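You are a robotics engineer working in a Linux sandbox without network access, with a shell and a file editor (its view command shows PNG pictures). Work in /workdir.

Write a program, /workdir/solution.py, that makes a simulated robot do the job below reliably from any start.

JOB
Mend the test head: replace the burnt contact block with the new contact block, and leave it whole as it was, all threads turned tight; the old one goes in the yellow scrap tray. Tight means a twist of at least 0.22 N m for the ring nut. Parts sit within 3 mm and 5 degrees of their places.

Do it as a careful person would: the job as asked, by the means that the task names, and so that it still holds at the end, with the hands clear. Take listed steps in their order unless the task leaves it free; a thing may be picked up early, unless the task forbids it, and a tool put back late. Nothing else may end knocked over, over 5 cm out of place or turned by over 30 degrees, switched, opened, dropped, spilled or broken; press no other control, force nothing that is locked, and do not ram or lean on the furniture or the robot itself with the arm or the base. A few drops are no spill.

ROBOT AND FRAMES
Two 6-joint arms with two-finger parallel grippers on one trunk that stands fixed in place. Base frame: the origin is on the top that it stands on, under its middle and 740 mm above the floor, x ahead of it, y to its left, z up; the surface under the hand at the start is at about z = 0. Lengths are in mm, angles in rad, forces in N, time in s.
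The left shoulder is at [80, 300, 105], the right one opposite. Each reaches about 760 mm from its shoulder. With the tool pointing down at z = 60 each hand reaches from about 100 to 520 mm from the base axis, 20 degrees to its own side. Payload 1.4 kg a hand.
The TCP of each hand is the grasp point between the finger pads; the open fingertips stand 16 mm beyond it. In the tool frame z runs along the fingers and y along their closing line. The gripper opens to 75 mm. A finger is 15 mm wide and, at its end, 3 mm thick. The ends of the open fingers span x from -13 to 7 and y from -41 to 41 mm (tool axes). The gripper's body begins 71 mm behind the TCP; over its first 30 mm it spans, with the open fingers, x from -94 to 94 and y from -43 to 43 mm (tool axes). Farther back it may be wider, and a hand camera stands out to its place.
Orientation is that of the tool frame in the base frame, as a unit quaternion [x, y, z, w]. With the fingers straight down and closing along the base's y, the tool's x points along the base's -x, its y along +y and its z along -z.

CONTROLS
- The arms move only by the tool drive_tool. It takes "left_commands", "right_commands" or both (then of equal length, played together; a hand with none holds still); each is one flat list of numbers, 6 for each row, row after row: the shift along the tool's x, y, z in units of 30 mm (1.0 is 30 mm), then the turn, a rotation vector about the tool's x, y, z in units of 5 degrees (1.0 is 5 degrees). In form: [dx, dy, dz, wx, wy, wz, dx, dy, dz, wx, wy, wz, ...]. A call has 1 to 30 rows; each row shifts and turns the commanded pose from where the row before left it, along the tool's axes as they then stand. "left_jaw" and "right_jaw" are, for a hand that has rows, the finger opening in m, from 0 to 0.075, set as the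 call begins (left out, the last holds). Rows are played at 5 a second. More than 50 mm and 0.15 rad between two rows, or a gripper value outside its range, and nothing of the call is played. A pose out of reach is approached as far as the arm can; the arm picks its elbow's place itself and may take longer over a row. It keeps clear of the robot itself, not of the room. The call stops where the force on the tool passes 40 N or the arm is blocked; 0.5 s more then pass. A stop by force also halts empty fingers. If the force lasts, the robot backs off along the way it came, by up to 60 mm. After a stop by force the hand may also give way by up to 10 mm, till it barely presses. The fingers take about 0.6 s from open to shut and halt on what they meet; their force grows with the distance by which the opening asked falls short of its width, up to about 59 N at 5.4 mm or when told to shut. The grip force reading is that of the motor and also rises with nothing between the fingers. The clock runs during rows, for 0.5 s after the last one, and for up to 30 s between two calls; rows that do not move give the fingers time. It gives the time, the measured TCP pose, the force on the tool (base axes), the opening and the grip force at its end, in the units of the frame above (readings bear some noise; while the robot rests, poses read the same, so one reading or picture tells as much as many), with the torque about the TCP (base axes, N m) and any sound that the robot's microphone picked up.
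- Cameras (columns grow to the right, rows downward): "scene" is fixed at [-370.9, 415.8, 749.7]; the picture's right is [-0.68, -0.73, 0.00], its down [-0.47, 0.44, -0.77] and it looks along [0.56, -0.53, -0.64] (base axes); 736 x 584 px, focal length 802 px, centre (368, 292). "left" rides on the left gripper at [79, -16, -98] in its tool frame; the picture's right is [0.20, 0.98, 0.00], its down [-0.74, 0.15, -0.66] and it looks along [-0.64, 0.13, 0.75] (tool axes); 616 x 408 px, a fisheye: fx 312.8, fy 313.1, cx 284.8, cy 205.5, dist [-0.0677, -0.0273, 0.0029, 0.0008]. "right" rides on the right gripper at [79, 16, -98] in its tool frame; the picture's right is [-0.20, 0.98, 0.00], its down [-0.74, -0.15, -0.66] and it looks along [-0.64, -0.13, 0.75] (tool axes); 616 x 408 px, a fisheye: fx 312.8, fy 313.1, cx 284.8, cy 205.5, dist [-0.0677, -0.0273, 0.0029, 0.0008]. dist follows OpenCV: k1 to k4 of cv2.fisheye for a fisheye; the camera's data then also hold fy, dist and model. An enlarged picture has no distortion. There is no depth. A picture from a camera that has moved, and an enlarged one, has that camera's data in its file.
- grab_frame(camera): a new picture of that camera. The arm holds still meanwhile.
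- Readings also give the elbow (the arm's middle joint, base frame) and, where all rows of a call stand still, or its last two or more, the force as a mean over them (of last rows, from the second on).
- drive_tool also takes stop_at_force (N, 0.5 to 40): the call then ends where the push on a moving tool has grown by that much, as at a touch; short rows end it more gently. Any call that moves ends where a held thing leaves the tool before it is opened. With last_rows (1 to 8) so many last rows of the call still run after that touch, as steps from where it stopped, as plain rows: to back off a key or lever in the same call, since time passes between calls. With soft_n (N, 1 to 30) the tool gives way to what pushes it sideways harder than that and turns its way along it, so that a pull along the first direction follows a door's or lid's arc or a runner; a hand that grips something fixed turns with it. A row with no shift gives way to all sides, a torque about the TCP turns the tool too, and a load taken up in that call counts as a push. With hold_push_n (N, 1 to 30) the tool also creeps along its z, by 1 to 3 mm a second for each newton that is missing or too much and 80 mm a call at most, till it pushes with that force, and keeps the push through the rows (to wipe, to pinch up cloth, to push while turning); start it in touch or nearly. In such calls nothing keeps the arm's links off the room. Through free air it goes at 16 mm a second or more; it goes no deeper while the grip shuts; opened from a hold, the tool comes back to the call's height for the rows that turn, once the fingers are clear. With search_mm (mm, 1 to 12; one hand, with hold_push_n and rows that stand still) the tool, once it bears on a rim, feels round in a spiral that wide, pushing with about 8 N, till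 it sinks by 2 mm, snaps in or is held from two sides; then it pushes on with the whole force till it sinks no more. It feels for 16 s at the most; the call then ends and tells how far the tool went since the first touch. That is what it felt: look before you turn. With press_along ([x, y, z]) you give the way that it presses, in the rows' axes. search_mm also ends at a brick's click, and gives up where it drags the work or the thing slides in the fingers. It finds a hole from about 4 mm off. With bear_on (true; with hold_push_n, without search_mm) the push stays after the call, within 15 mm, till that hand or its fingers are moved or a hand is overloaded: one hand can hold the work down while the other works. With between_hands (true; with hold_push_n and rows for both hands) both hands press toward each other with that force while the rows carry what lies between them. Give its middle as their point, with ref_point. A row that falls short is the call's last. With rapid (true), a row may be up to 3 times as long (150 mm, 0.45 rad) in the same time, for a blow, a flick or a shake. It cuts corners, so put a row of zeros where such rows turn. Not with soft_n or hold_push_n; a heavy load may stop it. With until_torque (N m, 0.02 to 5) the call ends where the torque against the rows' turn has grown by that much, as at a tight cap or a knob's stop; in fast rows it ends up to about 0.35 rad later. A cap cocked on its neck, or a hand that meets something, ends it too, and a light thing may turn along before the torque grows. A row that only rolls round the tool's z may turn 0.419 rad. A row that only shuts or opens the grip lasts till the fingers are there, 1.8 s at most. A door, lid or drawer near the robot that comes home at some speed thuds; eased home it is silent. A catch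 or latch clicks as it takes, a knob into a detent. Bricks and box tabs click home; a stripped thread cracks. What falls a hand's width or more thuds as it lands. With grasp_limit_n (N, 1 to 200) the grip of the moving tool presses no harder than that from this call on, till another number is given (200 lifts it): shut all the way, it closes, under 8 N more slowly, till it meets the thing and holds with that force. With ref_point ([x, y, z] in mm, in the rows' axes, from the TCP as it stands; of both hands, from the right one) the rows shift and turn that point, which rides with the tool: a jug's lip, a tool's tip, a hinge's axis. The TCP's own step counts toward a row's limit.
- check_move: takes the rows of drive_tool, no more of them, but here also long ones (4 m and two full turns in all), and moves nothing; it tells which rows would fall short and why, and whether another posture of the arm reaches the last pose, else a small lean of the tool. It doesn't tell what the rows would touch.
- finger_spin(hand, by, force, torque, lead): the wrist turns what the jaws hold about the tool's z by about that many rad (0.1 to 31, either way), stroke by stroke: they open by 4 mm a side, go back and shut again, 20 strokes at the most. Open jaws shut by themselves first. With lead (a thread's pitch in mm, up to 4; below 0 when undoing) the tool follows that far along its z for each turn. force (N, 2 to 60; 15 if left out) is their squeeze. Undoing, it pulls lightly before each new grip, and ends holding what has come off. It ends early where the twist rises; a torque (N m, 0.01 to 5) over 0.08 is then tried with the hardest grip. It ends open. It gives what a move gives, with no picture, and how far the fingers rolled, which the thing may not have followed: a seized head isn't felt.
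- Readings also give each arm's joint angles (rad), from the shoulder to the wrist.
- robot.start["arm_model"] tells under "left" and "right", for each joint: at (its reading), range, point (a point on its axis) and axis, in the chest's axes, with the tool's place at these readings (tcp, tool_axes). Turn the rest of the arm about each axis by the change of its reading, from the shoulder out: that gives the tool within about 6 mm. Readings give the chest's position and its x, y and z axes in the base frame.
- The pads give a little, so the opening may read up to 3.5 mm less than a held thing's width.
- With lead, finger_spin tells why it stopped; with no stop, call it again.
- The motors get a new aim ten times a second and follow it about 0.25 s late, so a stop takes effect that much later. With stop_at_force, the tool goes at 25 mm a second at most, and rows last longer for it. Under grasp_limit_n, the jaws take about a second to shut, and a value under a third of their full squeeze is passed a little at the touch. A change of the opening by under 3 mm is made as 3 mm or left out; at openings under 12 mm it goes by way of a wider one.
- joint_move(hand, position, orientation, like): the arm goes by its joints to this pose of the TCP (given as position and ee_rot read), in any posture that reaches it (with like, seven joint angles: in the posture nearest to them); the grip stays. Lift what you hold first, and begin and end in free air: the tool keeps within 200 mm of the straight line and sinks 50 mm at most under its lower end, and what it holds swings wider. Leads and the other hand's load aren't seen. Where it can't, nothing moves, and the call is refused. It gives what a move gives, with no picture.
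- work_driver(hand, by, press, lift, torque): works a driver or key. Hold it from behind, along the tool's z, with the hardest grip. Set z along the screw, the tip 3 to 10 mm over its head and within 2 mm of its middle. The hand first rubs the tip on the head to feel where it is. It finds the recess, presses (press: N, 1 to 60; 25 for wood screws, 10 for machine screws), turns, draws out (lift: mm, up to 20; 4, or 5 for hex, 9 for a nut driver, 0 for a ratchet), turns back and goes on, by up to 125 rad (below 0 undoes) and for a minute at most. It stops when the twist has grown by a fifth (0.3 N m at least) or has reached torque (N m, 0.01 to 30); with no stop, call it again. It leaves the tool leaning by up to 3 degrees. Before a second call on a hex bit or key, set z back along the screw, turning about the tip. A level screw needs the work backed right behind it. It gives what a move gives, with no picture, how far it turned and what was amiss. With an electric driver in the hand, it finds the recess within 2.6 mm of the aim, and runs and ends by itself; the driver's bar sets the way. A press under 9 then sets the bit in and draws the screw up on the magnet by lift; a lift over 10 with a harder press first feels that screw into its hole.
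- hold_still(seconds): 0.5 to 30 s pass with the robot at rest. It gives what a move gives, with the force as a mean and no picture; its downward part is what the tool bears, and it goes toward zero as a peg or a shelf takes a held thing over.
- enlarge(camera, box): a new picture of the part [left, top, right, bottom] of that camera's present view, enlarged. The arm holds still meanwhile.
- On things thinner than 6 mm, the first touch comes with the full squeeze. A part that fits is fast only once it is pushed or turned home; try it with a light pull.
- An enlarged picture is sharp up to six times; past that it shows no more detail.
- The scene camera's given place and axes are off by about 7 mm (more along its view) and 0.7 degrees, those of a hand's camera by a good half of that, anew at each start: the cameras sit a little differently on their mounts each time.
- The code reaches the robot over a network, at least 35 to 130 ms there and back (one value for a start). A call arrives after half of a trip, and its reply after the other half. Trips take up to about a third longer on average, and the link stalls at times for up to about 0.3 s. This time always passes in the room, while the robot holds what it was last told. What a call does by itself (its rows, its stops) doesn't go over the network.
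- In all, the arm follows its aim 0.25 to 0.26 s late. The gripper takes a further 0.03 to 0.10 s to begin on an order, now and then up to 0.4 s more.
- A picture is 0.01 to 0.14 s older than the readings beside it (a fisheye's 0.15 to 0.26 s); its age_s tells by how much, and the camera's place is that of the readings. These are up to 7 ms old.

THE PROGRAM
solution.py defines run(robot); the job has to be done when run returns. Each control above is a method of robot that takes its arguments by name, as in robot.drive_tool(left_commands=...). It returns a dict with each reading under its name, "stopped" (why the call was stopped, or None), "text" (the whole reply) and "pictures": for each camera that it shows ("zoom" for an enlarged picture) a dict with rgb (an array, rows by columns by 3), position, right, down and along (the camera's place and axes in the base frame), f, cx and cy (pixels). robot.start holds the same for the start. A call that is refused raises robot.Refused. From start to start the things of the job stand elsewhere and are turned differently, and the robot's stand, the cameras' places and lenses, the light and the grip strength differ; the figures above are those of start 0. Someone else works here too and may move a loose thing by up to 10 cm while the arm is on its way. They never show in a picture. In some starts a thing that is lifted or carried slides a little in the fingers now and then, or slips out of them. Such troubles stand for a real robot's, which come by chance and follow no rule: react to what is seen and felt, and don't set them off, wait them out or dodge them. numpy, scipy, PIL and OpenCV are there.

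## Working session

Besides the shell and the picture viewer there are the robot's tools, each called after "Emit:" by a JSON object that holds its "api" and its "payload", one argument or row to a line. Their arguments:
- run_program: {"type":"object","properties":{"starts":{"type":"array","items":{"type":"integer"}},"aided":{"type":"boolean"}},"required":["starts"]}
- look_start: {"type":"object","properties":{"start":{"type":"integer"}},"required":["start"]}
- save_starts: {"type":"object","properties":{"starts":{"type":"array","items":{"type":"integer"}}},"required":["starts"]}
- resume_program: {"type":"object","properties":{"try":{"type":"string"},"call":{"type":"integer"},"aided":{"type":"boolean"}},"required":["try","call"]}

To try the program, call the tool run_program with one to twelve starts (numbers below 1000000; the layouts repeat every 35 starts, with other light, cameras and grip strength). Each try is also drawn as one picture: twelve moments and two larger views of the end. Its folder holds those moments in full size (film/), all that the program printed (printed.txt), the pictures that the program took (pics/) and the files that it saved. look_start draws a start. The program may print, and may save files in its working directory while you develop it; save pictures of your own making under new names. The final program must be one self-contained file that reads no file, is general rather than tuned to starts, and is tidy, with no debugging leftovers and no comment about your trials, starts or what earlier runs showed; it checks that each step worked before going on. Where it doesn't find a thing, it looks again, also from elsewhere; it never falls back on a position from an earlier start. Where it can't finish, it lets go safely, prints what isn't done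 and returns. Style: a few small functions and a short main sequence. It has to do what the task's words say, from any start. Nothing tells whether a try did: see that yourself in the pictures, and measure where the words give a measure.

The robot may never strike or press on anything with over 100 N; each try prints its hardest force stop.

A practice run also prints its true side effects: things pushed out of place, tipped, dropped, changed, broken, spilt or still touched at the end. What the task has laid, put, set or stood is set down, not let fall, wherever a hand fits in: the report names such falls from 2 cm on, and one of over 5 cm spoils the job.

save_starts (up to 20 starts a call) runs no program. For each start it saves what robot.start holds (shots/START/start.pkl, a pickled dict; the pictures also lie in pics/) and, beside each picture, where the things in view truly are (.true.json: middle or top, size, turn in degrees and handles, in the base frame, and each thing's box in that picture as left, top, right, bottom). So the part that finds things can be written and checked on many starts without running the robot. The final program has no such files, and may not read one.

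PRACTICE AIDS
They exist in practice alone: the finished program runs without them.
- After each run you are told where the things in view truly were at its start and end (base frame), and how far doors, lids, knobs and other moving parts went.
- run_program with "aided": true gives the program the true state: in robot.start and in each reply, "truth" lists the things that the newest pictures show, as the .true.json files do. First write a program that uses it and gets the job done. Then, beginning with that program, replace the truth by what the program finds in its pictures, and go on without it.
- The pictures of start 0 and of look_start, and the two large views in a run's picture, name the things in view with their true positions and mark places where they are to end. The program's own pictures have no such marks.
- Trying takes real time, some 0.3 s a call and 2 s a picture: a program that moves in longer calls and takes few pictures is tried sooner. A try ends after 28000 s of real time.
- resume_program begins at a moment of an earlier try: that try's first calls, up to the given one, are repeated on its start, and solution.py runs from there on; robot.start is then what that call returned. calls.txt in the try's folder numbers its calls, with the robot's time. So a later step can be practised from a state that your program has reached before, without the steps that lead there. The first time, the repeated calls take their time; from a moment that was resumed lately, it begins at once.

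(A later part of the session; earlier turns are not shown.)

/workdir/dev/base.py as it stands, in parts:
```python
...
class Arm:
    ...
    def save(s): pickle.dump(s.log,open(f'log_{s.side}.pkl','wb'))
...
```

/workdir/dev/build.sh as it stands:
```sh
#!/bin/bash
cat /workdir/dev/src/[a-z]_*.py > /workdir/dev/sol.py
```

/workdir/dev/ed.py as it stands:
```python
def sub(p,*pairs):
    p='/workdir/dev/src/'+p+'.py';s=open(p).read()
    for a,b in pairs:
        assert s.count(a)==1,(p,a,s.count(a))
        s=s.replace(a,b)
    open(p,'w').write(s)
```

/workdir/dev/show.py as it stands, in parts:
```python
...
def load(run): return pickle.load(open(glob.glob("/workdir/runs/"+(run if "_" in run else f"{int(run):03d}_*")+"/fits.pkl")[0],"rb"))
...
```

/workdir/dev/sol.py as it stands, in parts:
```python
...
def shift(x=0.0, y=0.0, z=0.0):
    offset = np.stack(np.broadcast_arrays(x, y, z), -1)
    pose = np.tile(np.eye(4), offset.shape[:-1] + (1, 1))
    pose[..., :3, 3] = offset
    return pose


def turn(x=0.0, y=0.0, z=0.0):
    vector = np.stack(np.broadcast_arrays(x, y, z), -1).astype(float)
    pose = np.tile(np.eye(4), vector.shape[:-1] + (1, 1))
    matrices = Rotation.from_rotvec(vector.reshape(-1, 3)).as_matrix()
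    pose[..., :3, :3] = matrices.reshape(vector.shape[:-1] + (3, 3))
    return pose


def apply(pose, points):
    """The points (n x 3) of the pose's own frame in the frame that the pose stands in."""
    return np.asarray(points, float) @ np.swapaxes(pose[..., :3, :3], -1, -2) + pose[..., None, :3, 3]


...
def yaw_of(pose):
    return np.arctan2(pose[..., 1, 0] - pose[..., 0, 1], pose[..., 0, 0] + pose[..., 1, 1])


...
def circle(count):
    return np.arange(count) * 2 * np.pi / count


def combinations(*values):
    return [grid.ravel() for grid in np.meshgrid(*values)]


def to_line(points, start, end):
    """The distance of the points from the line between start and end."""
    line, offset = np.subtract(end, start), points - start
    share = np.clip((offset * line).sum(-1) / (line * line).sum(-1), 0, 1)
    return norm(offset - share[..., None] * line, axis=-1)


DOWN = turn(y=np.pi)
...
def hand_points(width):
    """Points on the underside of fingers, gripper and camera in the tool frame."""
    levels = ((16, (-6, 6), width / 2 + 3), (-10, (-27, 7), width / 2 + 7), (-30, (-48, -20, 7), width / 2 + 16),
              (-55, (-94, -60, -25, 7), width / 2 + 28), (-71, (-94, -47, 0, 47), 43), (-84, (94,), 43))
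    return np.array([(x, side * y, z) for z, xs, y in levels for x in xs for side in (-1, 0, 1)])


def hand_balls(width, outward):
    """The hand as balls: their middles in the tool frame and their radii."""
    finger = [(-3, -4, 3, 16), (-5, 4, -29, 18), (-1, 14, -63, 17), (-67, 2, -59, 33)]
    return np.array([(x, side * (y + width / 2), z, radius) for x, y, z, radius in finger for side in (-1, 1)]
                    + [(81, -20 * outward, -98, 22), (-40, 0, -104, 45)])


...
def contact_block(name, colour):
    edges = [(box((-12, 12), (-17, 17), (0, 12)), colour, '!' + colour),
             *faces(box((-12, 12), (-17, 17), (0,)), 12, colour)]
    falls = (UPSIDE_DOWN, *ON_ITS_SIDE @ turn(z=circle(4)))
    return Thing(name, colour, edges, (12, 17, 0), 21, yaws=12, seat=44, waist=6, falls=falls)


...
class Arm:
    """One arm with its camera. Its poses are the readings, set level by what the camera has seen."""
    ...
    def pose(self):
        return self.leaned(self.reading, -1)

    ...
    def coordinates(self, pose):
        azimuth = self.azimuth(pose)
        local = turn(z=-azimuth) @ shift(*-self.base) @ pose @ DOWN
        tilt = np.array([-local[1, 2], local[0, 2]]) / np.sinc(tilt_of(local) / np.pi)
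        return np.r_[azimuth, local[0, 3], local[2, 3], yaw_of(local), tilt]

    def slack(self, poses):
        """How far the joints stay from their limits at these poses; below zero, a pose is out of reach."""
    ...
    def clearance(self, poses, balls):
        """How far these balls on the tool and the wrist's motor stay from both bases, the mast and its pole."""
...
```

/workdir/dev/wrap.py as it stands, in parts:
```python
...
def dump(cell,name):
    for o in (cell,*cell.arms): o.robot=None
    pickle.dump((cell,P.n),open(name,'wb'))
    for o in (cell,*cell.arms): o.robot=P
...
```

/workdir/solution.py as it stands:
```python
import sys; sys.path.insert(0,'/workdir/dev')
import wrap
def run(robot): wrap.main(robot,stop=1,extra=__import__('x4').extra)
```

```bash
cd /workdir/dev; cat > t15.py <<'E'
from sol import *
import pickle,glob,re
from collections import Counter
np.set_printoptions(precision=1,suppress=True,linewidth=170)
class R: pass
r=R();r.start=pickle.load(open('../shots/0/start.pkl','rb'));ARMS={s:Arm(r,s) for s in('left','right')}
def data():
    D=[];C=Counter()
    for f in sorted(glob.glob('../runs/031_*/self.pkl')):
        for kind,side,width,z,yaw,tx,ty,path,t in pickle.load(open(f,'rb')):
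            if 'REFUSED' in t: C['ref']+=1;continue
            m=re.search(r'fall short: row ([\d, ]+)\(row (\d+): ([^;]*); short by ([\d.]+) mm and ([\d.]+) rad',t)
            if not m: C['free' if 'fall short' not in t else t[:80]]+=1;D.append((kind,side,width,path,None,0,0));continue
            k=int(m.group(2));C[m.group(3),k<=4]+=1
            if k>4 and 'body' in m.group(3): D.append((kind,side,width,path,k-1,float(m.group(4)),float(m.group(5))))
    return D,C
if __name__=='__main__':
    D,C=data();print(C)
    pickle.dump(D,open('selfD.pkl','wb'))
    for kind in('base','mast'):
        cl=np.array([ARMS[s].clearance(p[k],hand_balls(w,ARMS[s].outward)) for kd,s,w,p,k,a,b in D if k and kd==kind]);print(kind,len(cl),np.percentile(cl,[1,10,50,90,99]))
    print(np.percentile([(a,b*100) for kd,s,w,p,k,a,b in D if k],[1,10,50,90,99],axis=0))
    X=np.array([(*ARMS[s].coordinates(p[k]),ARMS[s].clearance(p[k],hand_balls(w,ARMS[s].outward)),w,s=='left') for kd,s,w,p,k,a,b in D if k and kd=='base'])
    X[:,[0,3,4,5]]*=57.3
    B=X[X[:,6]>12];print(len(B));print(B[:40])
E
python3 t15.py
```

```text
Counter({("the arm would meet the robot's body", False): 8691, ("the arm would meet the robot's body", True): 1309, ('joint 4 at its end (1 is at the shoulder)', True): 837, 'free': 210, ('joint 1 at its end (1 is at the shoulder)', False): 66, ('joint 1 at its end (1 is at the shoulder)', True): 43, ('the arm would meet the other arm', True): 33, ('joint 6 at its end (1 is at the shoulder)', False): 10, ('joint 4, 6 at its end (1 is at the shoulder)', True): 1})
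base 6035 [-16.7 -10.5  -2.6  26.   43.3]
mast 2656 [-20.4 -14.2  -6.8  -0.5  10. ]
[[ 3.   0. ]
 [ 4.   0. ]
 [ 7.   0. ]
 [ 9.   1.7]
 [10.   3.5]]
1465
[[  51.4  122.    22.5   62.   -30.9   14.4   34.7   54.     1. ]
 [-102.4  150.    15.2 -111.9   -0.     0.    17.6   54.     1. ]
 [-100.3  136.    54.8   81.1   -1.3    1.9   18.5   54.     1. ]
 [ -73.3  136.    30.3 -112.3   30.    27.4   41.3   54.     0. ]
 [  95.9  136.    20.3  -25.5  -29.3  -14.9   24.7   54.     0. ]
 [  83.4  101.    67.7   21.1   12.4   25.1   23.1   54.     1. ]
 [  99.5  136.    37.8  -40.2  -20.7   -4.9   24.6   54.     0. ]
 [ 116.4  129.    64.7  -93.5  -17.     1.4   13.2   54.     1. ]
 [ -92.5  164.    33.8  -65.   -20.5  -23.    26.9   54.     1. ]
 [  56.8  150.    18.3   98.6    0.     0.    32.    54.     0. ]
 [  79.7  129.    47.8  -53.5   -0.    -0.    14.    54.     1. ]
 [ -87.6  150.    25.5   27.7   22.7  -34.6   16.2   54.     1. ]
 [ 104.7  150.    20.5 -100.7   -0.     0.    30.8   54.     1. ]
 [ -81.8  129.    31.2   62.4    0.1    2.9   18.1   54.     0. ]
 [  63.3  150.    17.1   82.7   -0.1   -9.5   23.3   54.     1. ]
 [ -67.9  129.    44.   -38.6  -29.4   19.    38.4   54.     1. ]
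 [  69.4  171.    18.5  -89.1  -10.   -23.5   22.5   54.     0. ]
 [ -85.2  185.    46.4 -108.6   -0.   -34.    15.1   54.     1. ]
 [  54.1  129.    11.  -100.4   -0.     0.    12.7   54.     1. ]
 [-106.6  136.    42.7  -69.9   10.8   25.3   43.8   54.     0. ]
 [ 111.7  150.    15.4  -95.7   -0.     0.    31.9   54.     1. ]
 [  28.8  213.    37.5  -37.5  -15.8  -39.1   28.8   54.     1. ]
 [ -79.7  115.    40.9   35.3    0.    -0.    15.1   54.     1. ]
 [ -92.7  143.    41.3   65.4   33.9   -5.1   22.    54.     1. ]
 [  75.8  143.    35.8   98.4    0.     0.    22.9   54.     1. ]
 [  77.3  129.    53.8   44.9    0.    -0.    24.7   54.     1. ]
 [ -84.7  136.    16.1   88.8  -15.1   24.2   44.9   54.     1. ]
 [-127.9  136.    19.8   92.6    0.     0.    17.4   54.     1. ]
 [-108.4  143.    42.3  102.     0.     0.    20.5   54.     0. ]
 [ -62.6  150.    25.9   83.9    4.8  -19.4   14.3   54.     0. ]
 [  89.1  108.    65.9   -9.5   -7.4   13.2   19.2   54.     0. ]
 [ -96.9  143.    13.2  -79.9   11.5    3.1   31.2   54.     1. ]
 [ -84.   185.    43.2 -105.6   20.7  -38.9   28.1   54.     1. ]
 [  55.7  122.    55.8   35.     5.1   20.    39.    54.     1. ]
 [ 112.9  101.    25.8   13.9  -22.1   27.7   12.1   54.     1. ]
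 [  96.8  136.    61.4  -66.2  -30.8    5.4   28.    54.     1. ]
 [ -95.   143.    42.6  -69.2  -14.9   -0.7   23.2   54.     1. ]
 [-107.   171.    45.5   72.7  -23.7  -31.8   36.6   54.     1. ]
 [ -91.5  150.    14.6 -105.4   -0.     0.    25.7   54.     0. ]
 [ -80.3  143.    51.5   89.3   -0.9   15.4   40.9   54.     1. ]]
```

```bash
cd /workdir/dev; cat > t16.py <<'E'
from t15 import *
from scipy.optimize import least_squares
D=pickle.load(open('selfD.pkl','rb'))
P=[];W=[];O=[];K=[]
for kd,s,w,p,k,a,b in D:
    if k:
        d=p[k-1][:3,3]-p[k][:3,3];P.append(shift(*d/norm(d)*a)@p[k]);W.append(w);O.append(ARMS[s].outward);K.append(kd=='mast')
P,W,O,K=map(np.array,(P,W,O,K));N=len(P)
base=np.c_[np.full(N,60.),300.*O,np.zeros(N)]
wrist=P@WRIST;az=np.arctan2(wrist[:,1,3]-base[:,1],wrist[:,0,3]-base[:,0]);H=turn(z=az)
def model(x,parts=False):
    f=x[:16].reshape(4,4);e=x[16:28].reshape(3,4);m=x[28:32];b=x[32:]
    F=np.concatenate([np.stack(np.broadcast_arrays(f[:,0],s*(f[:,1]+W[:,None]/2),f[:,2]),-1) for s in(-1,1)],1)
    E=np.stack(np.broadcast_arrays(e[:,0],e[:,1]*O[:,None]*np.array([1,0,0]),e[:,2]),-1)
    M=np.concatenate([np.concatenate([F,E],1)@np.swapaxes(P[:,:3,:3],1,2)+P[:,None,:3,3],(H[:,:3,:3]@(m[:3]*(1,0,1))+wrist[:,:3,3])[:,None]],1)
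    Rr=np.r_[f[:,3],f[:,3],e[:,3],m[3]]
    B=base[:,None];sh=B+(H[:,:3,:3]@np.array([b[0],0,b[1]]))[:,None];up=B+(H[:,:3,:3]@np.array([b[3],0,250]))[:,None];ob=B*(1,-1,1)
    pl=np.array([0,b[9],0]);z=np.array([0,0,b[10]])
    body=[(B,sh,b[2]),(sh,up,b[4]),(ob,ob+(0,0,300),60),((0,0,0),(0,0,b[5]),b[6]),((0,0,70),(b[7],0,670),b[8]),(B-pl+z,B+pl+z,b[11]),(ob-pl+z,ob+pl+z,b[11])]
    d=np.array([to_line(M,np.array(s,float),np.array(t,float))-r-Rr for s,t,r in body])
    if parts: return d
    return d.min((0,2))
x0=np.r_[np.ravel([(-3, -4, 3, 16), (-5, 4, -29, 18), (-1, 14, -63, 17), (-67, 2, -59, 33)]),81,-20,-98,22,-40,0,-104,45,40,0,-90,20,64,0,-8,36, 15,107,49,0,10,44,47,-190,22, 70,10,45]
if __name__=='__main__':
    print(np.percentile(model(x0),[1,10,50,90,99]))
    best=None
    rng=np.random.default_rng(0);x=x0
    for it in range(8):
        r=least_squares(lambda x:np.r_[model(x),(x-x0)*.05],x+rng.normal(size=len(x))*3*(it>0),loss='soft_l1',f_scale=3,max_nfev=25,diff_step=None,x_scale=1.)
        if best is None or r.cost<best.cost: best=r;x=r.x
        print(it,r.cost,np.percentile(model(r.x),[1,10,50,90,99]),flush=True)
    print(x[:32].reshape(-1,4),x[32:]);np.save('selfx.npy',x)
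    d=model(x,True);e=model(x);i=d.transpose(1,0,2).reshape(N,-1).argmin(1)
    for key,n in Counter(zip(i//d.shape[2],i%d.shape[2])).most_common(): 
        s=(i==key[0]*d.shape[2]+key[1]);print([int(k) for k in key],n,np.percentile(e[s],[2,50,98]),end='; ')
E
time python3 t16.py
```

```text
[-17.3  -7.9   0.5  10.1  17.6]
0 51177.98256623684 [-13.   -5.5   0.    5.3  13.1]
1 50756.68825315264 [-13.2  -5.4   0.    5.2  13.1]
2 50757.970873946375 [-13.1  -5.4   0.    5.2  13.2]
3 50758.10567842602 [-13.1  -5.4   0.    5.2  13.2]
4 50755.33070522032 [-13.1  -5.4   0.    5.3  13.2]
5 50757.85922189035 [-13.1  -5.4   0.    5.2  13.2]
6 50754.43117130014 [-13.1  -5.4   0.    5.3  13.2]
Still running in the background as job /tmp/bash_jobs.1000/036bd5a502d7 (pid 5574).
```

```bash
tail -n +10 /tmp/bash_jobs.1000/036bd5a502d7/stdout; nproc
```

```text
[[  -2.7   -0.9    4.1   57.3]
 [  -2.     7.3  -31.9   59.1]
 [  -3.8   15.5  -65.1   60.4]
 [ -69.7    5.5  -55.5   71.5]
 [  83.5  -19.1 -104.9   64. ]
 [ -54.3    0.   -82.1   92.5]
 [  32.5   -0.  -128.7   49.6]
 [  64.4   -0.    12.5   81.1]] [  20.6  111.4    0.6   61.1  -38.8   35.7    6.1 -174.9  -25.    70.8   37.2   -2.3]
[0, 8] 1135 [-6.9  0.5 13.2]; [5, 4] 682 [-9.9 -0.1  7.5]; [5, 0] 634 [-12.9  -0.1   7.9]; [0, 6] 592 [-6.5  0.2  7.3]; [0, 2] 542 [-6.9 -0.   7.2]; [3, 0] 467 [-11.5   0.3   8.8]; [3, 4] 339 [-13.    0.1   6.9]; [5, 5] 328 [-4.6  0.6  5.7]; [5, 1] 287 [-4.6  0.2  5.2]; [4, 8] 278 [-8.1 -1.2  5.4]; [4, 3] 248 [-7.5  0.4  8.1]; [3, 3] 237 [-12.2   0.4  10.8]; [0, 5] 217 [-7.2 -1.4  4.5]; [1, 8] 206 [-18.    1.   15.4]; [0, 1] 188 [-7.  -1.2 10. ]; [4, 11] 173 [-8.6  0.4  8.9]; [3, 1] 145 [-4.3  0.5  8.9]; [3, 7] 145 [-13.4  -0.3  10.6]; [4, 7] 144 [-7.5 -0.   7.2]; [5, 6] 141 [-6.9  0.6  7.9]; [5, 7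] 137 [-11.1  -1.    7.7]; [5, 3] 130 [-14.6  -0.2   9. ]; [0, 4] 118 [-10.6  -0.4   4.1]; [5, 8] 114 [-24.5  -3.7   6.5]; [5, 2] 112 [-6.8 -0.2  6.3]; [0, 9] 112 [-6.9  0.7 22.5]; [0, 0] 98 [-9.1  0.4  7.2]; [3, 5] 69 [-4.   0.2  7. ]; [0, 3] 66 [-7.4  0.8  6.7]; [4, 2] 64 [-6.4 -0.4 12.7]; [0, 7] 58 [-5.5  0.4  7.4]; [3, 2] 51 [-12.7  -0.8  10.2]; [1, 10] 50 [-8.2  1.8 19.4]; [4, 9] 48 [-7.6  0.3 35.4]; [4, 0] 48 [-2.2  5.3 16.4]; [0, 10] 30 [-9.6  0.3 10.5]; [4, 4] 29 [-4.4  2.9 13.4]; [4, 10] 27 [-14.5  -4.5  14.3]; [3, 9] 26 [-5.6  0.  19.4]; [5, 9] 26 [-9.5  0.  13.4]; [4, 6] 24 [-4.   0.1  6.2]; [2, 11] 21 [-13.3  -3.2   5. ]; [3, 6] 21 [-6.6 -1.5 12.3]; [3, 8] 19 [-11.    2.    9.8]; [1, 9] 19 [-20.1  -7.9   3.6]; [1, 6] 9 [-11.8  -5.   -2.1]; [2, 7] 8 [-3.8 11.6 28.9]; [4, 5] 8 [-1.8  0.8  3.2]; [4, 1] 7 [-1.6  3.4 10.1]; [1, 2] 6 [-16.7  -6.8   0.8]; [2, 3] 2 [-2.3  6.4 15.1]; [2, 0] 1 [20.6 20.6 20.6]; [5, 10] 1 [2.3 2.3 2.3]; [2, 5] 1 [14. 14. 14.]; [1, 11] 1 [-3.1 -3.1 -3.1]; [6, 0] 1 [19.3 19.3 19.3]; [2, 4] 1 [5.4 5.4 5.4]; 2
```

```bash
cd /workdir; sed -n '/== 5/,$p' runs/029_start24/log.txt | cut -c1-150 | head -64
```

```text
[158 202] == 5 put on the new contact block (real 282s, checks 24)
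[161 210]   travel right [ 35.4 -83.   90.7] y36.7 t0.7 miss [ 1.8  1.4 -4.3] cost 2.7 rank 0
[165 211]  grasp new contact block right [ 4.4  0.1 19.5] y180.0 t30.0 clear 13
[167 216]   travel right [ 41.6 -84.3  57.5] y120.8 t30.6 miss [1.3 0.1 2.4] cost 0.0 rank 0
[169 217]   spot new contact block True [ 36.2 -76.4  -0.3] y-60.1 t1.0 m0.96 #20
[176 224]   closed 33.0 [ 4.7  0.8 20.2] y179.8 t30.2
[179 232]   travel right [ 294.9 -457.9   51.1] y-0.4 t30.0 miss [ 0.3 -2.9  1.3] cost 4.7 rank 0
[181 233]   grip [ 3.9 -0.1 19.6] y-179.9 t31.0 m0.52 #21
[183 236]   lower True [ 301.7 -461.8   -2.1] y179.9 t0.5 [0.3, -0.5, 0.5]
[188 243]   travel right [ 301.2 -462.3   97.9] y-33.5 t1.0 miss [-0.1  0.6  5. ] cost 0.4 rank 0
[192 244]  grasp new contact block right [ 0.   0.2 17.9] y90.0 t0.0 clear 175
[195 249]   travel right [ 302.5 -462.2   48.7] y-89.7 t3.3 miss [-0.2 -3.2 -0.8] cost 0.0 rank 0
[197 250]   spot new contact block True [ 296.6 -463.2   -2.4] y179.7 t2.6 m0.93 #23
[205 258]   closed 23.5 [-5.4  2.1 18.8] y89.7 t1.5
[209 268]   travel right [ 171.4 -199.2  103. ] y89.8 t0.6 miss [0.5 1.  0.6] cost 0.5 rank 0
[211 269]   grip [-5.4  2.1 18.8] y89.7 t1.5 m0.34 #24
[211 269] TROUBLE the new contact block is not where it should be in the hand
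[211 269] Trying again: the new contact block is not where it should be in the hand.
[213 275]   travel right [ 299.6 -456.3   51.9] y29.7 t1.2 miss [-0.6  1.9  3.6] cost 3.9 rank 0
[215 276]   grip [-5.4  2.1 18.8] y89.7 t1.5 m0.35 #25
[217 279]   lower True [ 298.7 -460.3    1.9] y-59.9 t0.4 [-0.3, -0.4, 1.4]
[222 286]   travel right [ 299.3 -460.3   96.3] y-33.7 t0.5 miss [ 0.5 -0.3 -0.6] cost 0.4 rank 0
[226 287]  grasp new contact block right [ 0.1 -0.  18.5] y0.0 t0.0 clear 138
[228 290]   travel right [ 294.2 -455.6   54.7] y-59.5 t1.8 miss [-0.1 -0.5  2.6] cost 0.0 rank 0
[230 291]   spot new contact block True [ 292.9 -458.2   -1.7] y-60.6 t2.3 m1.00 #27
[237 298]   closed 33.2 [ 0.1  0.9 18.2] y-0.1 t0.4
[240 304]    stop: stopped in row 17 (right hand): the held thing left the tool; the commanded pose is now the measured one
[240 304] TROUBLE the new contact block has left the fingers
[240 304] Trying again: the new contact block has left the fingers.
[244 309]   travel right [ 185.9 -245.8  150.6] y23.1 t0.1 miss [3.  0.4 0.7] cost 4.7 rank 0
[246 310] TROUBLE no hand can take the new contact block
[246 310] Trying again: no hand can take the new contact block.
[249 317]   travel right [ 147.8 -341.1  108. ] y-43.6 t0.5 miss [0.6 2.3 1.4] cost 3.5 rank 0
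[251 318] TROUBLE no hand can take the new contact block
[251 318] Trying again: no hand can take the new contact block.
[254 323]   travel right [ 147.3 -332.3  112.7] y-41.1 t0.1 miss [ 1.8 -1.8 -1.1] cost 5.9 rank 0
[256 324] TROUBLE no hand can take the new contact block
[256 324] Trying again: no hand can take the new contact block.
[259 328]   travel right [ 141.1 -328.1  122.2] y-39.4 t0.2 miss [-1.4  0.3  1.1] cost 7.6 rank 0
[261 329] TROUBLE no hand can take the new contact block
[261 329] Trying again: no hand can take the new contact block.
[264 334]   travel right [ 149.4 -334.4  108.2] y-40.4 t0.3 miss [0.1 0.5 0.1] cost 3.9 rank 0
[266 335] TROUBLE no hand can take the new contact block
[266 335] Trying again: no hand can take the new contact block.
[269 339]   travel right [ 152.7 -330.7  112.3] y-38.7 t0.7 miss [-4.6  0.9 -2.8] cost 2.4 rank 0
[271 340] TROUBLE no hand can take the new contact block
[271 340] Trying again: no hand can take the new contact block.
[274 344]   travel right [ 159.9 -332.   126. ] y-37.9 t0.7 miss [ 6.  -1.5  1.6] cost 3.4 rank 0
[276 345] TROUBLE no hand can take the new contact block
[276 345] Trying again: no hand can take the new contact block.
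[279 348]   travel right [ 150.8 -328.   129.6] y-37.0 t0.2 miss [-1.9  1.1 -0.5] cost 4.2 rank 0
[281 350] TROUBLE no hand can take the new contact block
[281 350] Trying again: no hand can take the new contact block.
[284 354]   travel right [ 155.3 -330.4  123.8] y-37.3 t0.2 miss [ 1.1 -0.4  0.6] cost 3.4 rank 0
[286 355] TROUBLE no hand can take the new contact block
[286 355] Trying again: no hand can take the new contact block.
[289 358]   travel right [ 153.6 -327.6  134.6] y-36.8 t0.5 miss [ 1.6 -0.9  1.6] cost 5.0 rank 0
[291 359] TROUBLE no hand can take the new contact block
[291 359] Trying again: no hand can take the new contact block.
[294 364]   travel right [ 152.7 -330.9  120.6] y-37.9 t0.4 miss [-1.9  1.3 -0.5] cost 3.0 rank 0
[296 365] TROUBLE no hand can take the new contact block
[296 365] Trying again: no hand can take the new contact block.
[296 365] Stopped: the new contact block could not be brought to its place. Not done: put on the new contact block, put on the guide plate, put on the
[299 370]   travel right [ 251.8 -430.2  132.3] y-34.6 t0.4 miss [-3.2 -0.8 -2.7] cost 0.8 rank 0
```

View /workdir/runs/029_start24/film.png

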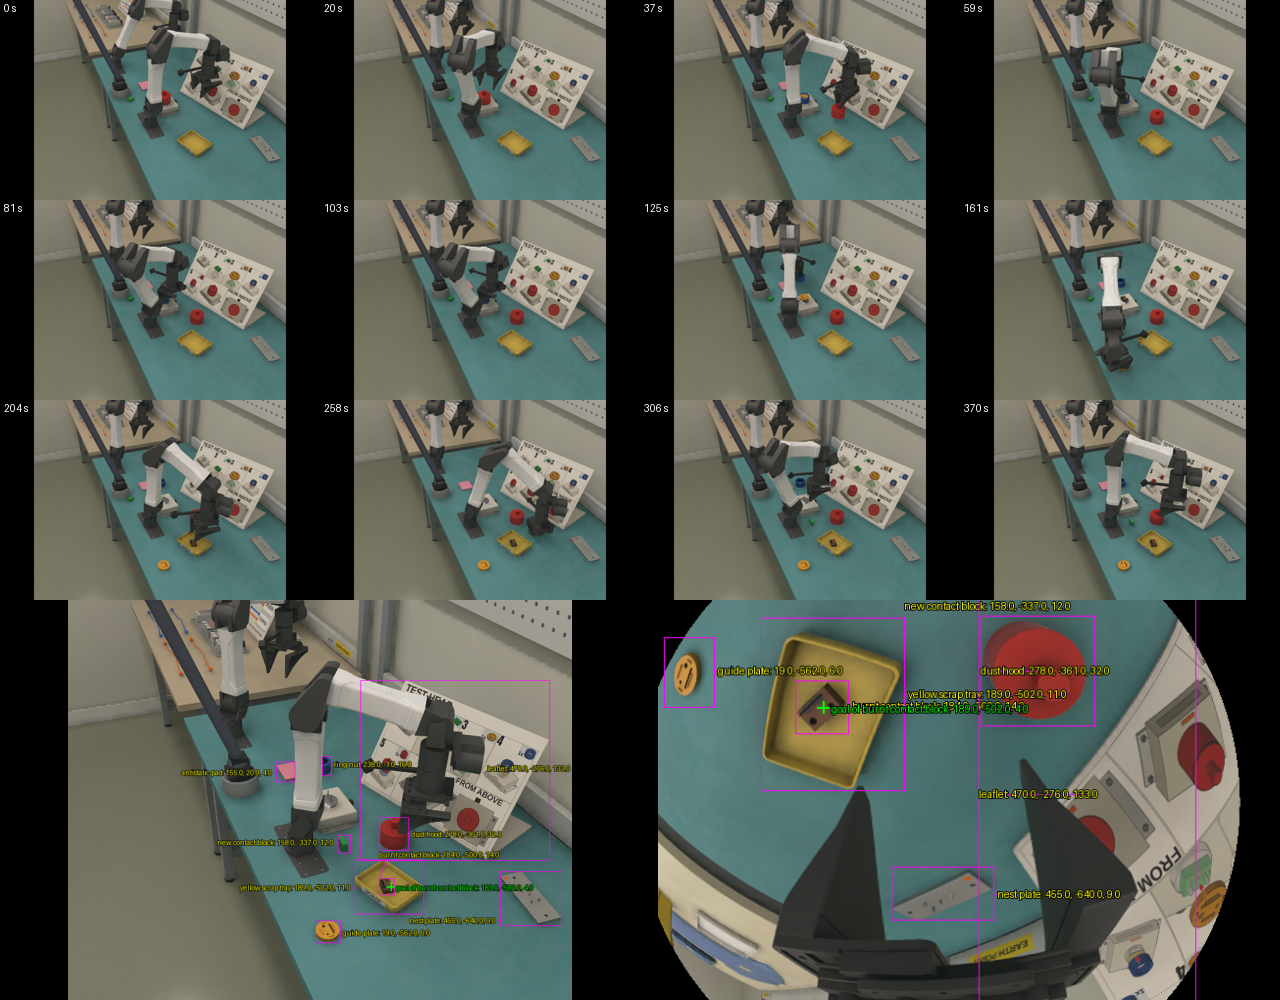

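```bash
cd /workdir/dev; cat ed.py; cat > t17.py <<'E'
from t16 import *
x=np.load('selfx.npy');g=42
ih=[3,7,11,15,19,23,27,31];ib=[34,36,38,40,43]
x[ih]-=g;x[ib]+=g;x[27]=-50
x1=np.round(x);print(x1[:32].reshape(-1,4),x1[32:]);print(np.percentile(model(x1),[1,10,50,90,99]))
E
python3 t17.py
```

```text
def sub(p,*pairs):
    p='/workdir/dev/src/'+p+'.py';s=open(p).read()
    for a,b in pairs:
        assert s.count(a)==1,(p,a,s.count(a))
        s=s.replace(a,b)
    open(p,'w').write(s)
[[  -3.   -1.    4.   15.]
 [  -2.    7.  -32.   17.]
 [  -4.   15.  -65.   18.]
 [ -70.    6.  -55.   30.]
 [  84.  -19. -105.   22.]
 [ -54.    0.  -82.   50.]
 [  33.   -0. -129.  -50.]
 [  64.   -0.   12.   39.]] [  21.  111.   43.   61.    3.   36.   48. -175.   17.   71.   37.   40.]
[-13.1  -5.6  -0.    5.3  14.7]
```

```bash
cd /workdir/dev; python3 - <<'E'
from ed import sub
sub('a_head',("""    finger = [(-3, -4, 3, 16), (-5, 4, -29, 18), (-1, 14, -63, 17), (-67, 2, -59, 33)]
""","""    finger = [(-3, -1, 4, 15), (-2, 7, -32, 17), (-4, 15, -65, 18), (-70, 6, -55, 30)]
"""),("[(81, -20 * outward, -98, 22), (-40, 0, -104, 45)]","[(84, -19 * outward, -105, 22), (-54, 0, -82, 50)]"))
sub('c_arm',("""        motor = apply(heading, [(64, 0, -8)]) + wrist[..., None, :3, 3]
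        middles, radii = np.concatenate([apply(poses, balls[:, :3]), motor], -2), np.r_[balls[:, 3], 36]
        shoulder, other_base = self.base + apply(heading, [(15, 0, 107)]), self.base * (1, -1, 1)
        body = [(self.base, shoulder, 49), (shoulder, self.base + (0, 0, 250), 10),
                (other_base, other_base + (0, 0, 300), 60), ((0, 0, 0), (0, 0, 44), 47), ((0, 0, 70), (-190, 0, 670), 22)]
""","""        motor = apply(heading, [(64, 0, 12)]) + wrist[..., None, :3, 3]
        middles, radii = np.concatenate([apply(poses, balls[:, :3]), motor], -2), np.r_[balls[:, 3], 39]
        shoulder, upper_arm = (self.base + apply(heading, [point]) for point in ((21, 0, 111), (61, 0, 250)))
        other_base = self.base * (1, -1, 1)
        body = [(self.base, shoulder, 43), (shoulder, upper_arm, 3), (other_base, other_base + (0, 0, 300), 60),
                ((0, 0, 0), (0, 0, 36), 48), ((0, 0, 70), (-175, 0, 670), 17)]
        body += [(base + (0, -71, 37), base + (0, 71, 37), 40) for base in (self.base, other_base)]
"""))
E
./build.sh; cat > t18.py <<'E'
from t15 import *
import sys
# feasibility map: best clearance of any grasp, aligned / skewed
part=contact_block('b','green')
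def best(pose,skew,roll=(0,),offs=(0,)):
    yaw,pitch,rl,of=combinations(circle(24 if skew else 4),np.radians(np.arange(-60,61,7.5)),roll,offs)
    hands=shift(*pose[:2,3],6)@turn(z=yaw_of(pose)+yaw)@shift(of)@DOWN@turn(x=rl)@turn(y=pitch)@shift(z=-9)
    h=apply(hands,hand_points(54))[...,2];lift=np.maximum(2.5-h[:,:6].min(1),0);ok=(h.min(1)+lift>2.4)&(lift<8)
    hands=(shift(z=lift)@hands)[ok];o=-99
    for a in ARMS.values():
        s=np.minimum(a.slack(hands),a.slack(shift(z=25)@hands))>.02
        if s.any(): b=hand_balls(54,a.outward);o=max(o,np.minimum(a.clearance(hands[s],b),a.clearance(shift(z=25)@hands[s],b)).max())
    return o
rng=np.random.default_rng(0)
for y in range(480,-21,-20):
    l=''
    for kw in (dict(skew=0),dict(skew=1),dict(skew=1,offs=(-9,0,9))):
        for x in range(-60,221,20):
            n=sum(best(shift(x,y)@turn(z=a),**kw)>5 for a in (0,.52,1.05))
            l+=' 12.'[n] if not(norm((x,y))<65 or (abs(x-60)<55 and abs(y-300)<120)) else '#'
        l+=' | '
    print(f'{y:4d}',l)
E
time python3 t18.py
```

```text
 480 ............... | ............... | ............... | 
 460 ............... | ............... | ............... | 
 440 ............... | ............... | ............... | 
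 420 ....21112...... | ............... | ............... | 
 400 ....#####...... | ....#####...... | ....#####...... | 
 380 ...2#####2..... | ....#####...... | ....#####...... | 
 360 ...1##### ..... | ....#####...... | ....#####...... | 
 340 ... ##### ..... | ... ##### ..... | ....#####...... | 
 320 ... ##### 2.... | ... ##### ..... | ....#####...... | 
 300 ..2 ##### 2.... | ... ##### ..... | ....#####...... | 
 280 ..2 ##### ..... | ... ##### ..... | ....#####...... | 
 260 ... ##### ..... | ... ##### ..... | ....#####...... | 
 240 ... #####1..... | ....#####...... | ....#####...... | 
 220 ...2#####2..... | ....#####...... | ....#####...... | 
 200 ....#####...... | ....#####...... | ....#####...... | 
 180 ....2 112...... | ..... 2........ | ............... | 
 160 .....21........ | ............... | ............... | 
 140 ......2........ | ............... | ............... | 
 120 ............... | ............... | ............... | 
 100 ............... | ............... | ............... | 
  80 ...212......... | ............... | ............... | 
  60 .2###1......... | ..###.......... | ..###.......... | 
  40 2#####1........ | .#####......... | .#####......... | 
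  20 #######........ | #######........ | #######........ | 
   0 #######........ | #######........ | #######........ | 
 -20 #######........ | #######........ | #######........ | 
real	0m44.830s
user	0m41.225s
sys	0m0.064s
```

```bash
cd /workdir; sed -n 134,144p runs/029_start33/calls.txt | cut -c1-260; sed -n 238,241p runs/029_start24/calls.txt | cut -c1-300; grep -n "held" runs/029_start0/log.txt | cut -c1-170 | head -24
```

```text
134 190.6 s hold_still
135 190.8 s grab_frame
136 191.0 s check_move
137 192.0 s drive_tool
138 192.8 s drive_tool
139 194.3 s drive_tool
140 195.2 s drive_tool
141 196.0 s drive_tool
142 198.0 s drive_tool
143 199.0 s drive_tool
144 200.3 s drive_tool
238 299.3 s drive_tool
239 299.5 s check_move
240 303.8 s drive_tool
241 304.9 s drive_tool
71:[205 256]   head [136.5 -42.8  -1.8] y-2.6 t0.0 m0.91 #21 lean [0.5 2.4] held [-31.6   8.2  92.8] y2.9 t7.0
73:[208 259]   head [137.8 -40.3   0.4] y-2.3 t0.0 m0.94 #22 lean [0.3 2.4] held [-2.5 -3.6 71.4] y-0.5 t0.7
75:[211 263]   head [137.6 -40.2   0.6] y-2.3 t0.0 m0.92 #23 lean [0.3 2.3] held [ 0.5 -0.5 53.6] y-0.4 t0.5
88:[243 304]   head [104.5 -31.7   2.9] y-0.3 t0.0 m0.69 #27 lean [ 3.  -4.3] held [ 30.8 -14.4  79.9] y-1.8 t1.0
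90:[246 307]   head [103.  -32.3   3.5] y-0.2 t0.0 m0.86 #28 lean [ 3.5 -4.8] held [ 0.7  2.3 72. ] y0.8 t0.7
92:[249 311]   head [102.7 -31.7   3.7] y-0.2 t0.0 m0.83 #29 lean [ 3.4 -4.7] held [ 0.2 -0.1 58.6] y0.6 t0.2
103:[275 344]   head [107.9 -32.    4.1] y-0.3 t0.0 m0.90 #33 lean [ 1.5 -5.4] held [-6.6  6.9 88.1] y0.3 t1.5
105:[278 347]   head [108.6 -30.7   3.6] y-0.1 t0.0 m0.91 #34 lean [ 2.  -5.2] held [-0.8 -4.8 70.9] y-0.3 t0.4
107:[281 351]   head [109.  -30.4   3.7] y-0.2 t0.0 m0.86 #35 lean [ 2.  -5.1] held [ 0.5 -0.5 63.1] y0.1 t0.7
109:[284 355]   head [109.  -30.8   3.6] y-0.3 t0.0 m0.86 #36 lean [ 2.1 -5.2] held [-0.4 -0.1 62.3] y0.1 t0.1
111:[287 359]   head [108.8 -30.7   3.6] y-0.2 t0.0 m0.88 #37 lean [ 2.1 -5.2] held [ 1.3 -0.1 62.8] y-0.1 t0.2
113:[290 363]   head [108.6 -30.8   3.7] y-0.1 t0.0 m0.89 #38 lean [ 2.1 -5.2] held [ 0.2  0.7 62.8] y-0.2 t0.3
115:[293 366]   head [108.6 -30.9   3.5] y-0.2 t0.0 m0.89 #39 lean [ 2.1 -5.2] held [-0.7  0.5 62.5] y0.2 t0.3
117:[296 370]   head [108.4 -30.4   3.6] y-0.1 t0.0 m0.88 #40 lean [ 2.1 -5.2] held [ 1.  -1.  62.2] y-0.2 t0.2
119:[299 374]   head [108.4 -30.6   3.7] y-0.2 t0.0 m0.91 #41 lean [ 2.1 -5.2] held [-0.7  0.9 63.3] y0.1 t0.1
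121:[302 378]   head [108.3 -30.6   3.8] y-0.2 t0.0 m0.87 #42 lean [ 2.1 -5.2] held [ 0.2 -0.7 61.5] y0.1 t0.2
123:[305 382]   head [108.7 -30.8   3.7] y-0.2 t0.0 m0.90 #43 lean [ 2.1 -5.2] held [ 0.2  0.8 62.8] y-0.0 t0.3
125:[308 386]   head [108.5 -30.6   3.9] y-0.2 t0.0 m0.87 #44 lean [ 2.1 -5.2] held [-0.2 -0.3 61.2] y-0.2 t0.1
161:[409 519]   head [107.9 -31.6   6. ] y0.3 t0.0 m0.82 #48 lean [-0.3 -5.3] held [-0.8  1.6 83.8] y-1.0 t1.4
163:[412 522]   head [110.8 -32.2   6.5] y-0.1 t0.0 m0.90 #49 lean [ 1.6 -5.3] held [ 0.3  1.7 76.1] y0.6 t1.8
165:[415 526]   head [111.3 -32.1   6.3] y-0.2 t0.0 m0.89 #50 lean [ 1.5 -5.3] held [-0.9 -0.  61.6] y0.2 t0.1
```

```bash
cd /workdir; for d in runs/023_start* runs/029_start*; do python3 - $d <<'E'
import sys,re
o='';cur=[]
for l in open(sys.argv[1]+'/log.txt'):
    if '== ' in l and 'put on' in l: o+=' |'
    m=re.search(r'held \[\s*(\S+)\s+(\S+)\s+(\S+?)\s*\]',l)
    if m:
        x,y,z=map(float,m.groups())
        if z<68.5 : o+=f' {z:.1f}({(x*x+y*y)**.5:.1f})'
print(sys.argv[1][5:],o)
E
done
```

```text
023_start0  | 58.1(1.1) | 59.4(0.3) | 60.3(0.2) | 62.7(0.9)
023_start13  | 59.4(0.6) | 58.8(0.6) | 58.1(0.2) | 59.7(0.8)
023_start16  |
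023_start21  | 59.1(0.2) 58.2(1.2) | 58.7(0.6) | 57.2(1.2) | 63.6(1.6)
023_start24  | 64.7(1.6) 65.3(1.4) 64.8(1.2) 64.9(1.8) 64.9(0.7) 65.0(1.3) 64.3(0.6) 64.4(0.7) 65.2(0.9) 65.1(1.1)
023_start25  | 58.2(0.6) | 58.7(0.3) | 58.3(1.1) | 64.7(1.1)
023_start27  | 62.9(1.0) 63.9(1.4) 63.9(0.6) 63.0(0.8) 64.0(0.8) 63.8(0.4) 64.0(0.3) 64.0(0.2) 64.2(0.3) 64.2(0.2) 64.6(0.4) 65.0(0.4) 63.9(1.0) 63.8(1.6) 59.5(0.5) | 58.9(0.5) | 58.5(0.8) | 62.4(0.9)
023_start30  | 59.0(0.6) | 58.7(0.4) | 58.4(0.3) | 61.6(0.2)
023_start33  |
023_start34  | 63.9(1.3) 58.8(0.6) | 65.0(2.0) 59.8(0.5) | 58.2(0.9) | 61.9(0.9)
023_start4  | 59.0(0.7) | 59.8(0.6) | 67.4(1.1) 67.2(0.9) 67.7(2.4) 68.3(1.2) 59.2(1.4)
023_start8  | 59.0(1.2) | 58.4(0.2) | 58.5(0.3) | 60.8(0.5)
029_start0  | 53.6(0.7) | 58.6(0.2) | 63.1(0.7) 62.3(0.4) 62.8(1.3) 62.8(0.7) 62.5(0.9) 62.2(1.4) 63.3(1.1) 61.5(0.7) 62.8(0.8) 61.2(0.4) | 61.6(0.9)
029_start1  | 64.0(1.2) 59.6(0.3) | 58.4(0.5) | 59.4(0.6) | 61.9(0.9)
029_start16  | 65.0(2.0) 61.4(0.6) | 65.2(0.8) 64.9(0.8) 65.1(1.0) 65.1(0.8) 65.0(0.7) 61.0(0.3) | 56.9(1.4) | 62.8(0.3)
029_start24  |
029_start33  |
029_start4  |
```

```bash
cd /workdir; grep -l search_mm runs/*/solution.py dev/*.py dev/src*/*.py 2>/dev/null; grep -n "search_mm" dev/c*.py dev/src_v1/*.py | head; sed -n '/== 5/,/== 6/p' runs/023_start27/log.txt | cut -c1-150 | tail -48 | grep -v "  grip" | head -30;  sed -n '/== 6/,/== 7/p' runs/029_start16/log.txt | cut -c1-150
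```

```text
dev/src_v1/f_steps.py
dev/src_v1/f_steps.py:270:            arm.drive(np.zeros((3, 6)), hold_push_n=8, search_mm=3)
[178 234]   head [173.7  -3.    1.5] y1.3 t0.0 m0.86 #23 lean [-1.2 -0.6] held [-0.8 -0.6 62.9] y-0.2 t0.5
[181 238]   head [173.5  -3.    1.5] y1.3 t0.0 m0.88 #24 lean [-1.2 -0.5] held [ 0.9 -1.1 63.9] y-0.0 t0.2
[184 242]   head [173.8  -3.1   1.5] y1.3 t0.0 m0.86 #25 lean [-1.3 -0.5] held [ 0.3  0.5 63.9] y-0.1 t0.5
[187 246]   head [173.8  -2.9   1.5] y1.3 t0.0 m0.86 #26 lean [-1.2 -0.6] held [-0.6  0.5 63. ] y0.0 t0.3
[190 249]   head [173.5  -3.1   1.4] y1.3 t0.0 m0.87 #27 lean [-1.3 -0.5] held [ 0.7 -0.3 64. ] y-0.0 t0.2
[193 253]   head [173.6  -3.    1.5] y1.3 t0.0 m0.86 #28 lean [-1.3 -0.5] held [-0.1 -0.4 63.8] y0.2 t0.1
[196 257]   head [173.6  -3.    1.4] y1.3 t0.0 m0.87 #29 lean [-1.3 -0.5] held [-0.3  0.  64. ] y-0.3 t0.3
[199 261]   head [173.6  -2.9   1.4] y1.3 t0.0 m0.87 #30 lean [-1.3 -0.5] held [ 0.2  0.1 64. ] y-0.1 t0.1
[202 265]   head [173.8  -2.9   1.3] y1.3 t0.0 m0.86 #31 lean [-1.3 -0.5] held [ 0.1  0.3 64.2] y0.2 t0.2
[205 268]   head [173.5  -2.8   1.5] y1.3 t0.0 m0.86 #32 lean [-1.3 -0.5] held [ 0.2 -0.1 64.2] y0.0 t0.4
[208 272]   head [173.4  -3.    1.4] y1.3 t0.0 m0.86 #33 lean [-1.3 -0.6] held [ 0.4 -0.2 64.6] y-0.3 t0.3
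[211 276]   head [173.6  -2.8   1.3] y1.3 t0.0 m0.89 #34 lean [-1.2 -0.6] held [-0.2  0.4 65. ] y0.2 t0.1
[212 277] TROUBLE the new contact block does not go on
Trying again: the new contact block does not go on.
[214 284]   travel left [279.8 137.3  66.4] y-60.2 t1.2 miss [2.1 1.  1.1] cost 2.5 rank 0
[218 288]   lower True [279.9 139.4  -2. ] y120.1 t0.3 [0.5, -0.3, 0.2]
[222 293]   travel left [280.3 138.9  99.1] y-36.7 t0.3 miss [0.6 0.2 2.8] cost 0.4 rank 0
[226 294]  grasp new contact block left [ 0.  0. 19.] y-90.0 t0.0 24
[229 299]   travel left [281.3 138.7  56.1] y31.5 t3.5 miss [0.2 2.5 3.7] cost 0.0 rank 0
[231 300]   spot new contact block True [282.4 142.   -1.4] y120.5 t2.6 m0.98 #37
[238 308]   closed 23.5 [-0.1  0.  18.1] y-90.0 t0.2
[241 316]   travel left [176.   -1.8 108.5] y-88.1 t0.7 miss [-0.9 -2.6  5.1] cost 0.4 rank 0
[243 317]   head [171.   -3.9   0.5] y1.0 t0.0 m0.86 #38 lean [-1. -1.] held [ 5.5  3.4 89.5] y1.2 t0.6
[246 320]   head [172.5  -3.3   1.1] y1.3 t0.0 m0.67 #39 lean [-1.  -1.2] held [-2.2 -4.8 73.6] y-0.8 t0.8
[249 324]   head [172.   -3.3   0.9] y1.3 t0.0 m0.73 #40 lean [-0.9 -1.3] held [ 0.6  0.8 63.9] y-0.6 t0.1
[252 328]   head [172.2  -3.3   0.8] y1.4 t0.0 m0.82 #41 lean [-0.9 -1.3] held [-1.4 -0.7 63.8] y0.4 t0.1
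[255 332]   head [172.1  -3.1   1.3] y1.3 t0.0 m0.75 #42 lean [-0.9 -1.3] held [-0.  -0.5 59.5] y-0.0 t0.2
[256 333]   lower True [172.3  -3.8  44.7] y1.3 t0.3 [-0.8, 1.3, -0.1]
[260 337]   head [171.9  -2.2   1.6] y1.4 t0.0 m0.78 #43 lean [-0.8 -1.3] 
[260 337]  seat ok new contact block [ 0.1 -0.5 -1.4] y-0.1 t0.7 m0.80 #43
[198 273] == 6 put on the guide plate (real 356s, checks 32)
[201 280]   travel right [ 178.9 -535.    96.6] y-63.4 t0.6 miss [-2.  -1.5 -0.4] cost 0.3 rank 0
[205 281]  grasp guide plate right [ 0.2  0.  17.9] y15.0 t0.0 clear 141
[208 288]   travel right [ 180.3 -537.3   54.6] y-135.1 t1.8 miss [-1.4 -0.5  1.4] cost 0.0 rank 0
[210 289]   spot guide plate True [ 177.2 -537.9    1.1] y-150.3 t2.2 m0.86 #27
[217 296]   closed 46.3 [ 0.2  0.6 16.9] y15.1 t0.1
[220 304]   travel right [171.  -97.5 102.6] y16.8 t0.7 miss [-3.1  3.4 -0.5] cost 0.3 rank 0
[222 305]   grip [ 2.2  0.4 16.9] y14.8 t0.1 m0.99 #28
[222 305]   head [172.2 -93.7   1.8] y2.0 t0.0 m0.98 #28 lean [-0.5 -2.4] held [-3.4 -4.2 84. ] y0.0 t0.5
[225 308]   grip [ 2.4  0.6 16.4] y14.9 t0.2 m0.93 #29
[225 308]   head [172.5 -93.3   1.6] y2.1 t0.0 m0.96 #29 lean [-0.3 -2.4] held [ 1.5  1.4 74.2] y0.3 t0.4
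[228 312]   grip [ 2.2  0.4 16.2] y14.9 t0.3 m0.90 #30
[228 312]   head [172.6 -93.    1.6] y2.0 t0.0 m0.95 #30 lean [-0.3 -2.4] held [ 0.1  0.8 65.2] y-0.2 t0.6
[231 316]   grip [ 2.2  0.6 16.3] y14.9 t0.3 m0.92 #31
[231 316]   head [173.4 -93.7   1.4] y1.8 t0.0 m0.95 #31 lean [-0.3 -2.4] held [-0.2  0.8 64.9] y-0.0 t0.5
[234 320]   grip [ 2.2  0.4 16.5] y14.8 t0.3 m0.92 #32
[234 320]   head [172.7 -93.1   1.4] y2.0 t0.0 m0.95 #32 lean [-0.3 -2.4] held [ 0.9 -0.4 65.1] y0.2 t0.1
[237 323]   grip [ 2.4  0.  16.6] y14.8 t0.5 m0.91 #33
[237 323]   head [172.7 -93.1   1.4] y2.0 t0.0 m0.95 #33 lean [-0.3 -2.4] held [ 0.4  0.7 65.1] y0.1 t0.2
[240 327]   grip [ 2.1  0.4 16.5] y14.8 t0.5 m0.91 #34
[240 327]   head [172.5 -93.    1.5] y2.0 t0.0 m0.96 #34 lean [-0.3 -2.4] held [ 0.6 -0.4 65. ] y-0.0 t0.4
[243 331]   grip [ 2.3  0.3 16.4] y14.9 t0.5 m0.90 #35
[243 331]   head [172.3 -93.    1.8] y2.0 t0.0 m0.94 #35 lean [-0.3 -2.4] held [ 0.1  0.3 61. ] y-0.2 t0.1
[244 332]   lower True [172.3 -93.6  58.8] y1.7 t0.3 [0.0, 0.3, 0.7]
[248 336]   head [172.4 -94.    2.1] y2.0 t0.0 m0.94 #36 lean [-0.4 -2.4] 
[248 336]  seat ok guide plate [-0.  -0.3  0.3] y-0.0 t0.2 m0.76 #36
[248 336] == 7 put on the ring nut (real 428s, checks 38)
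```

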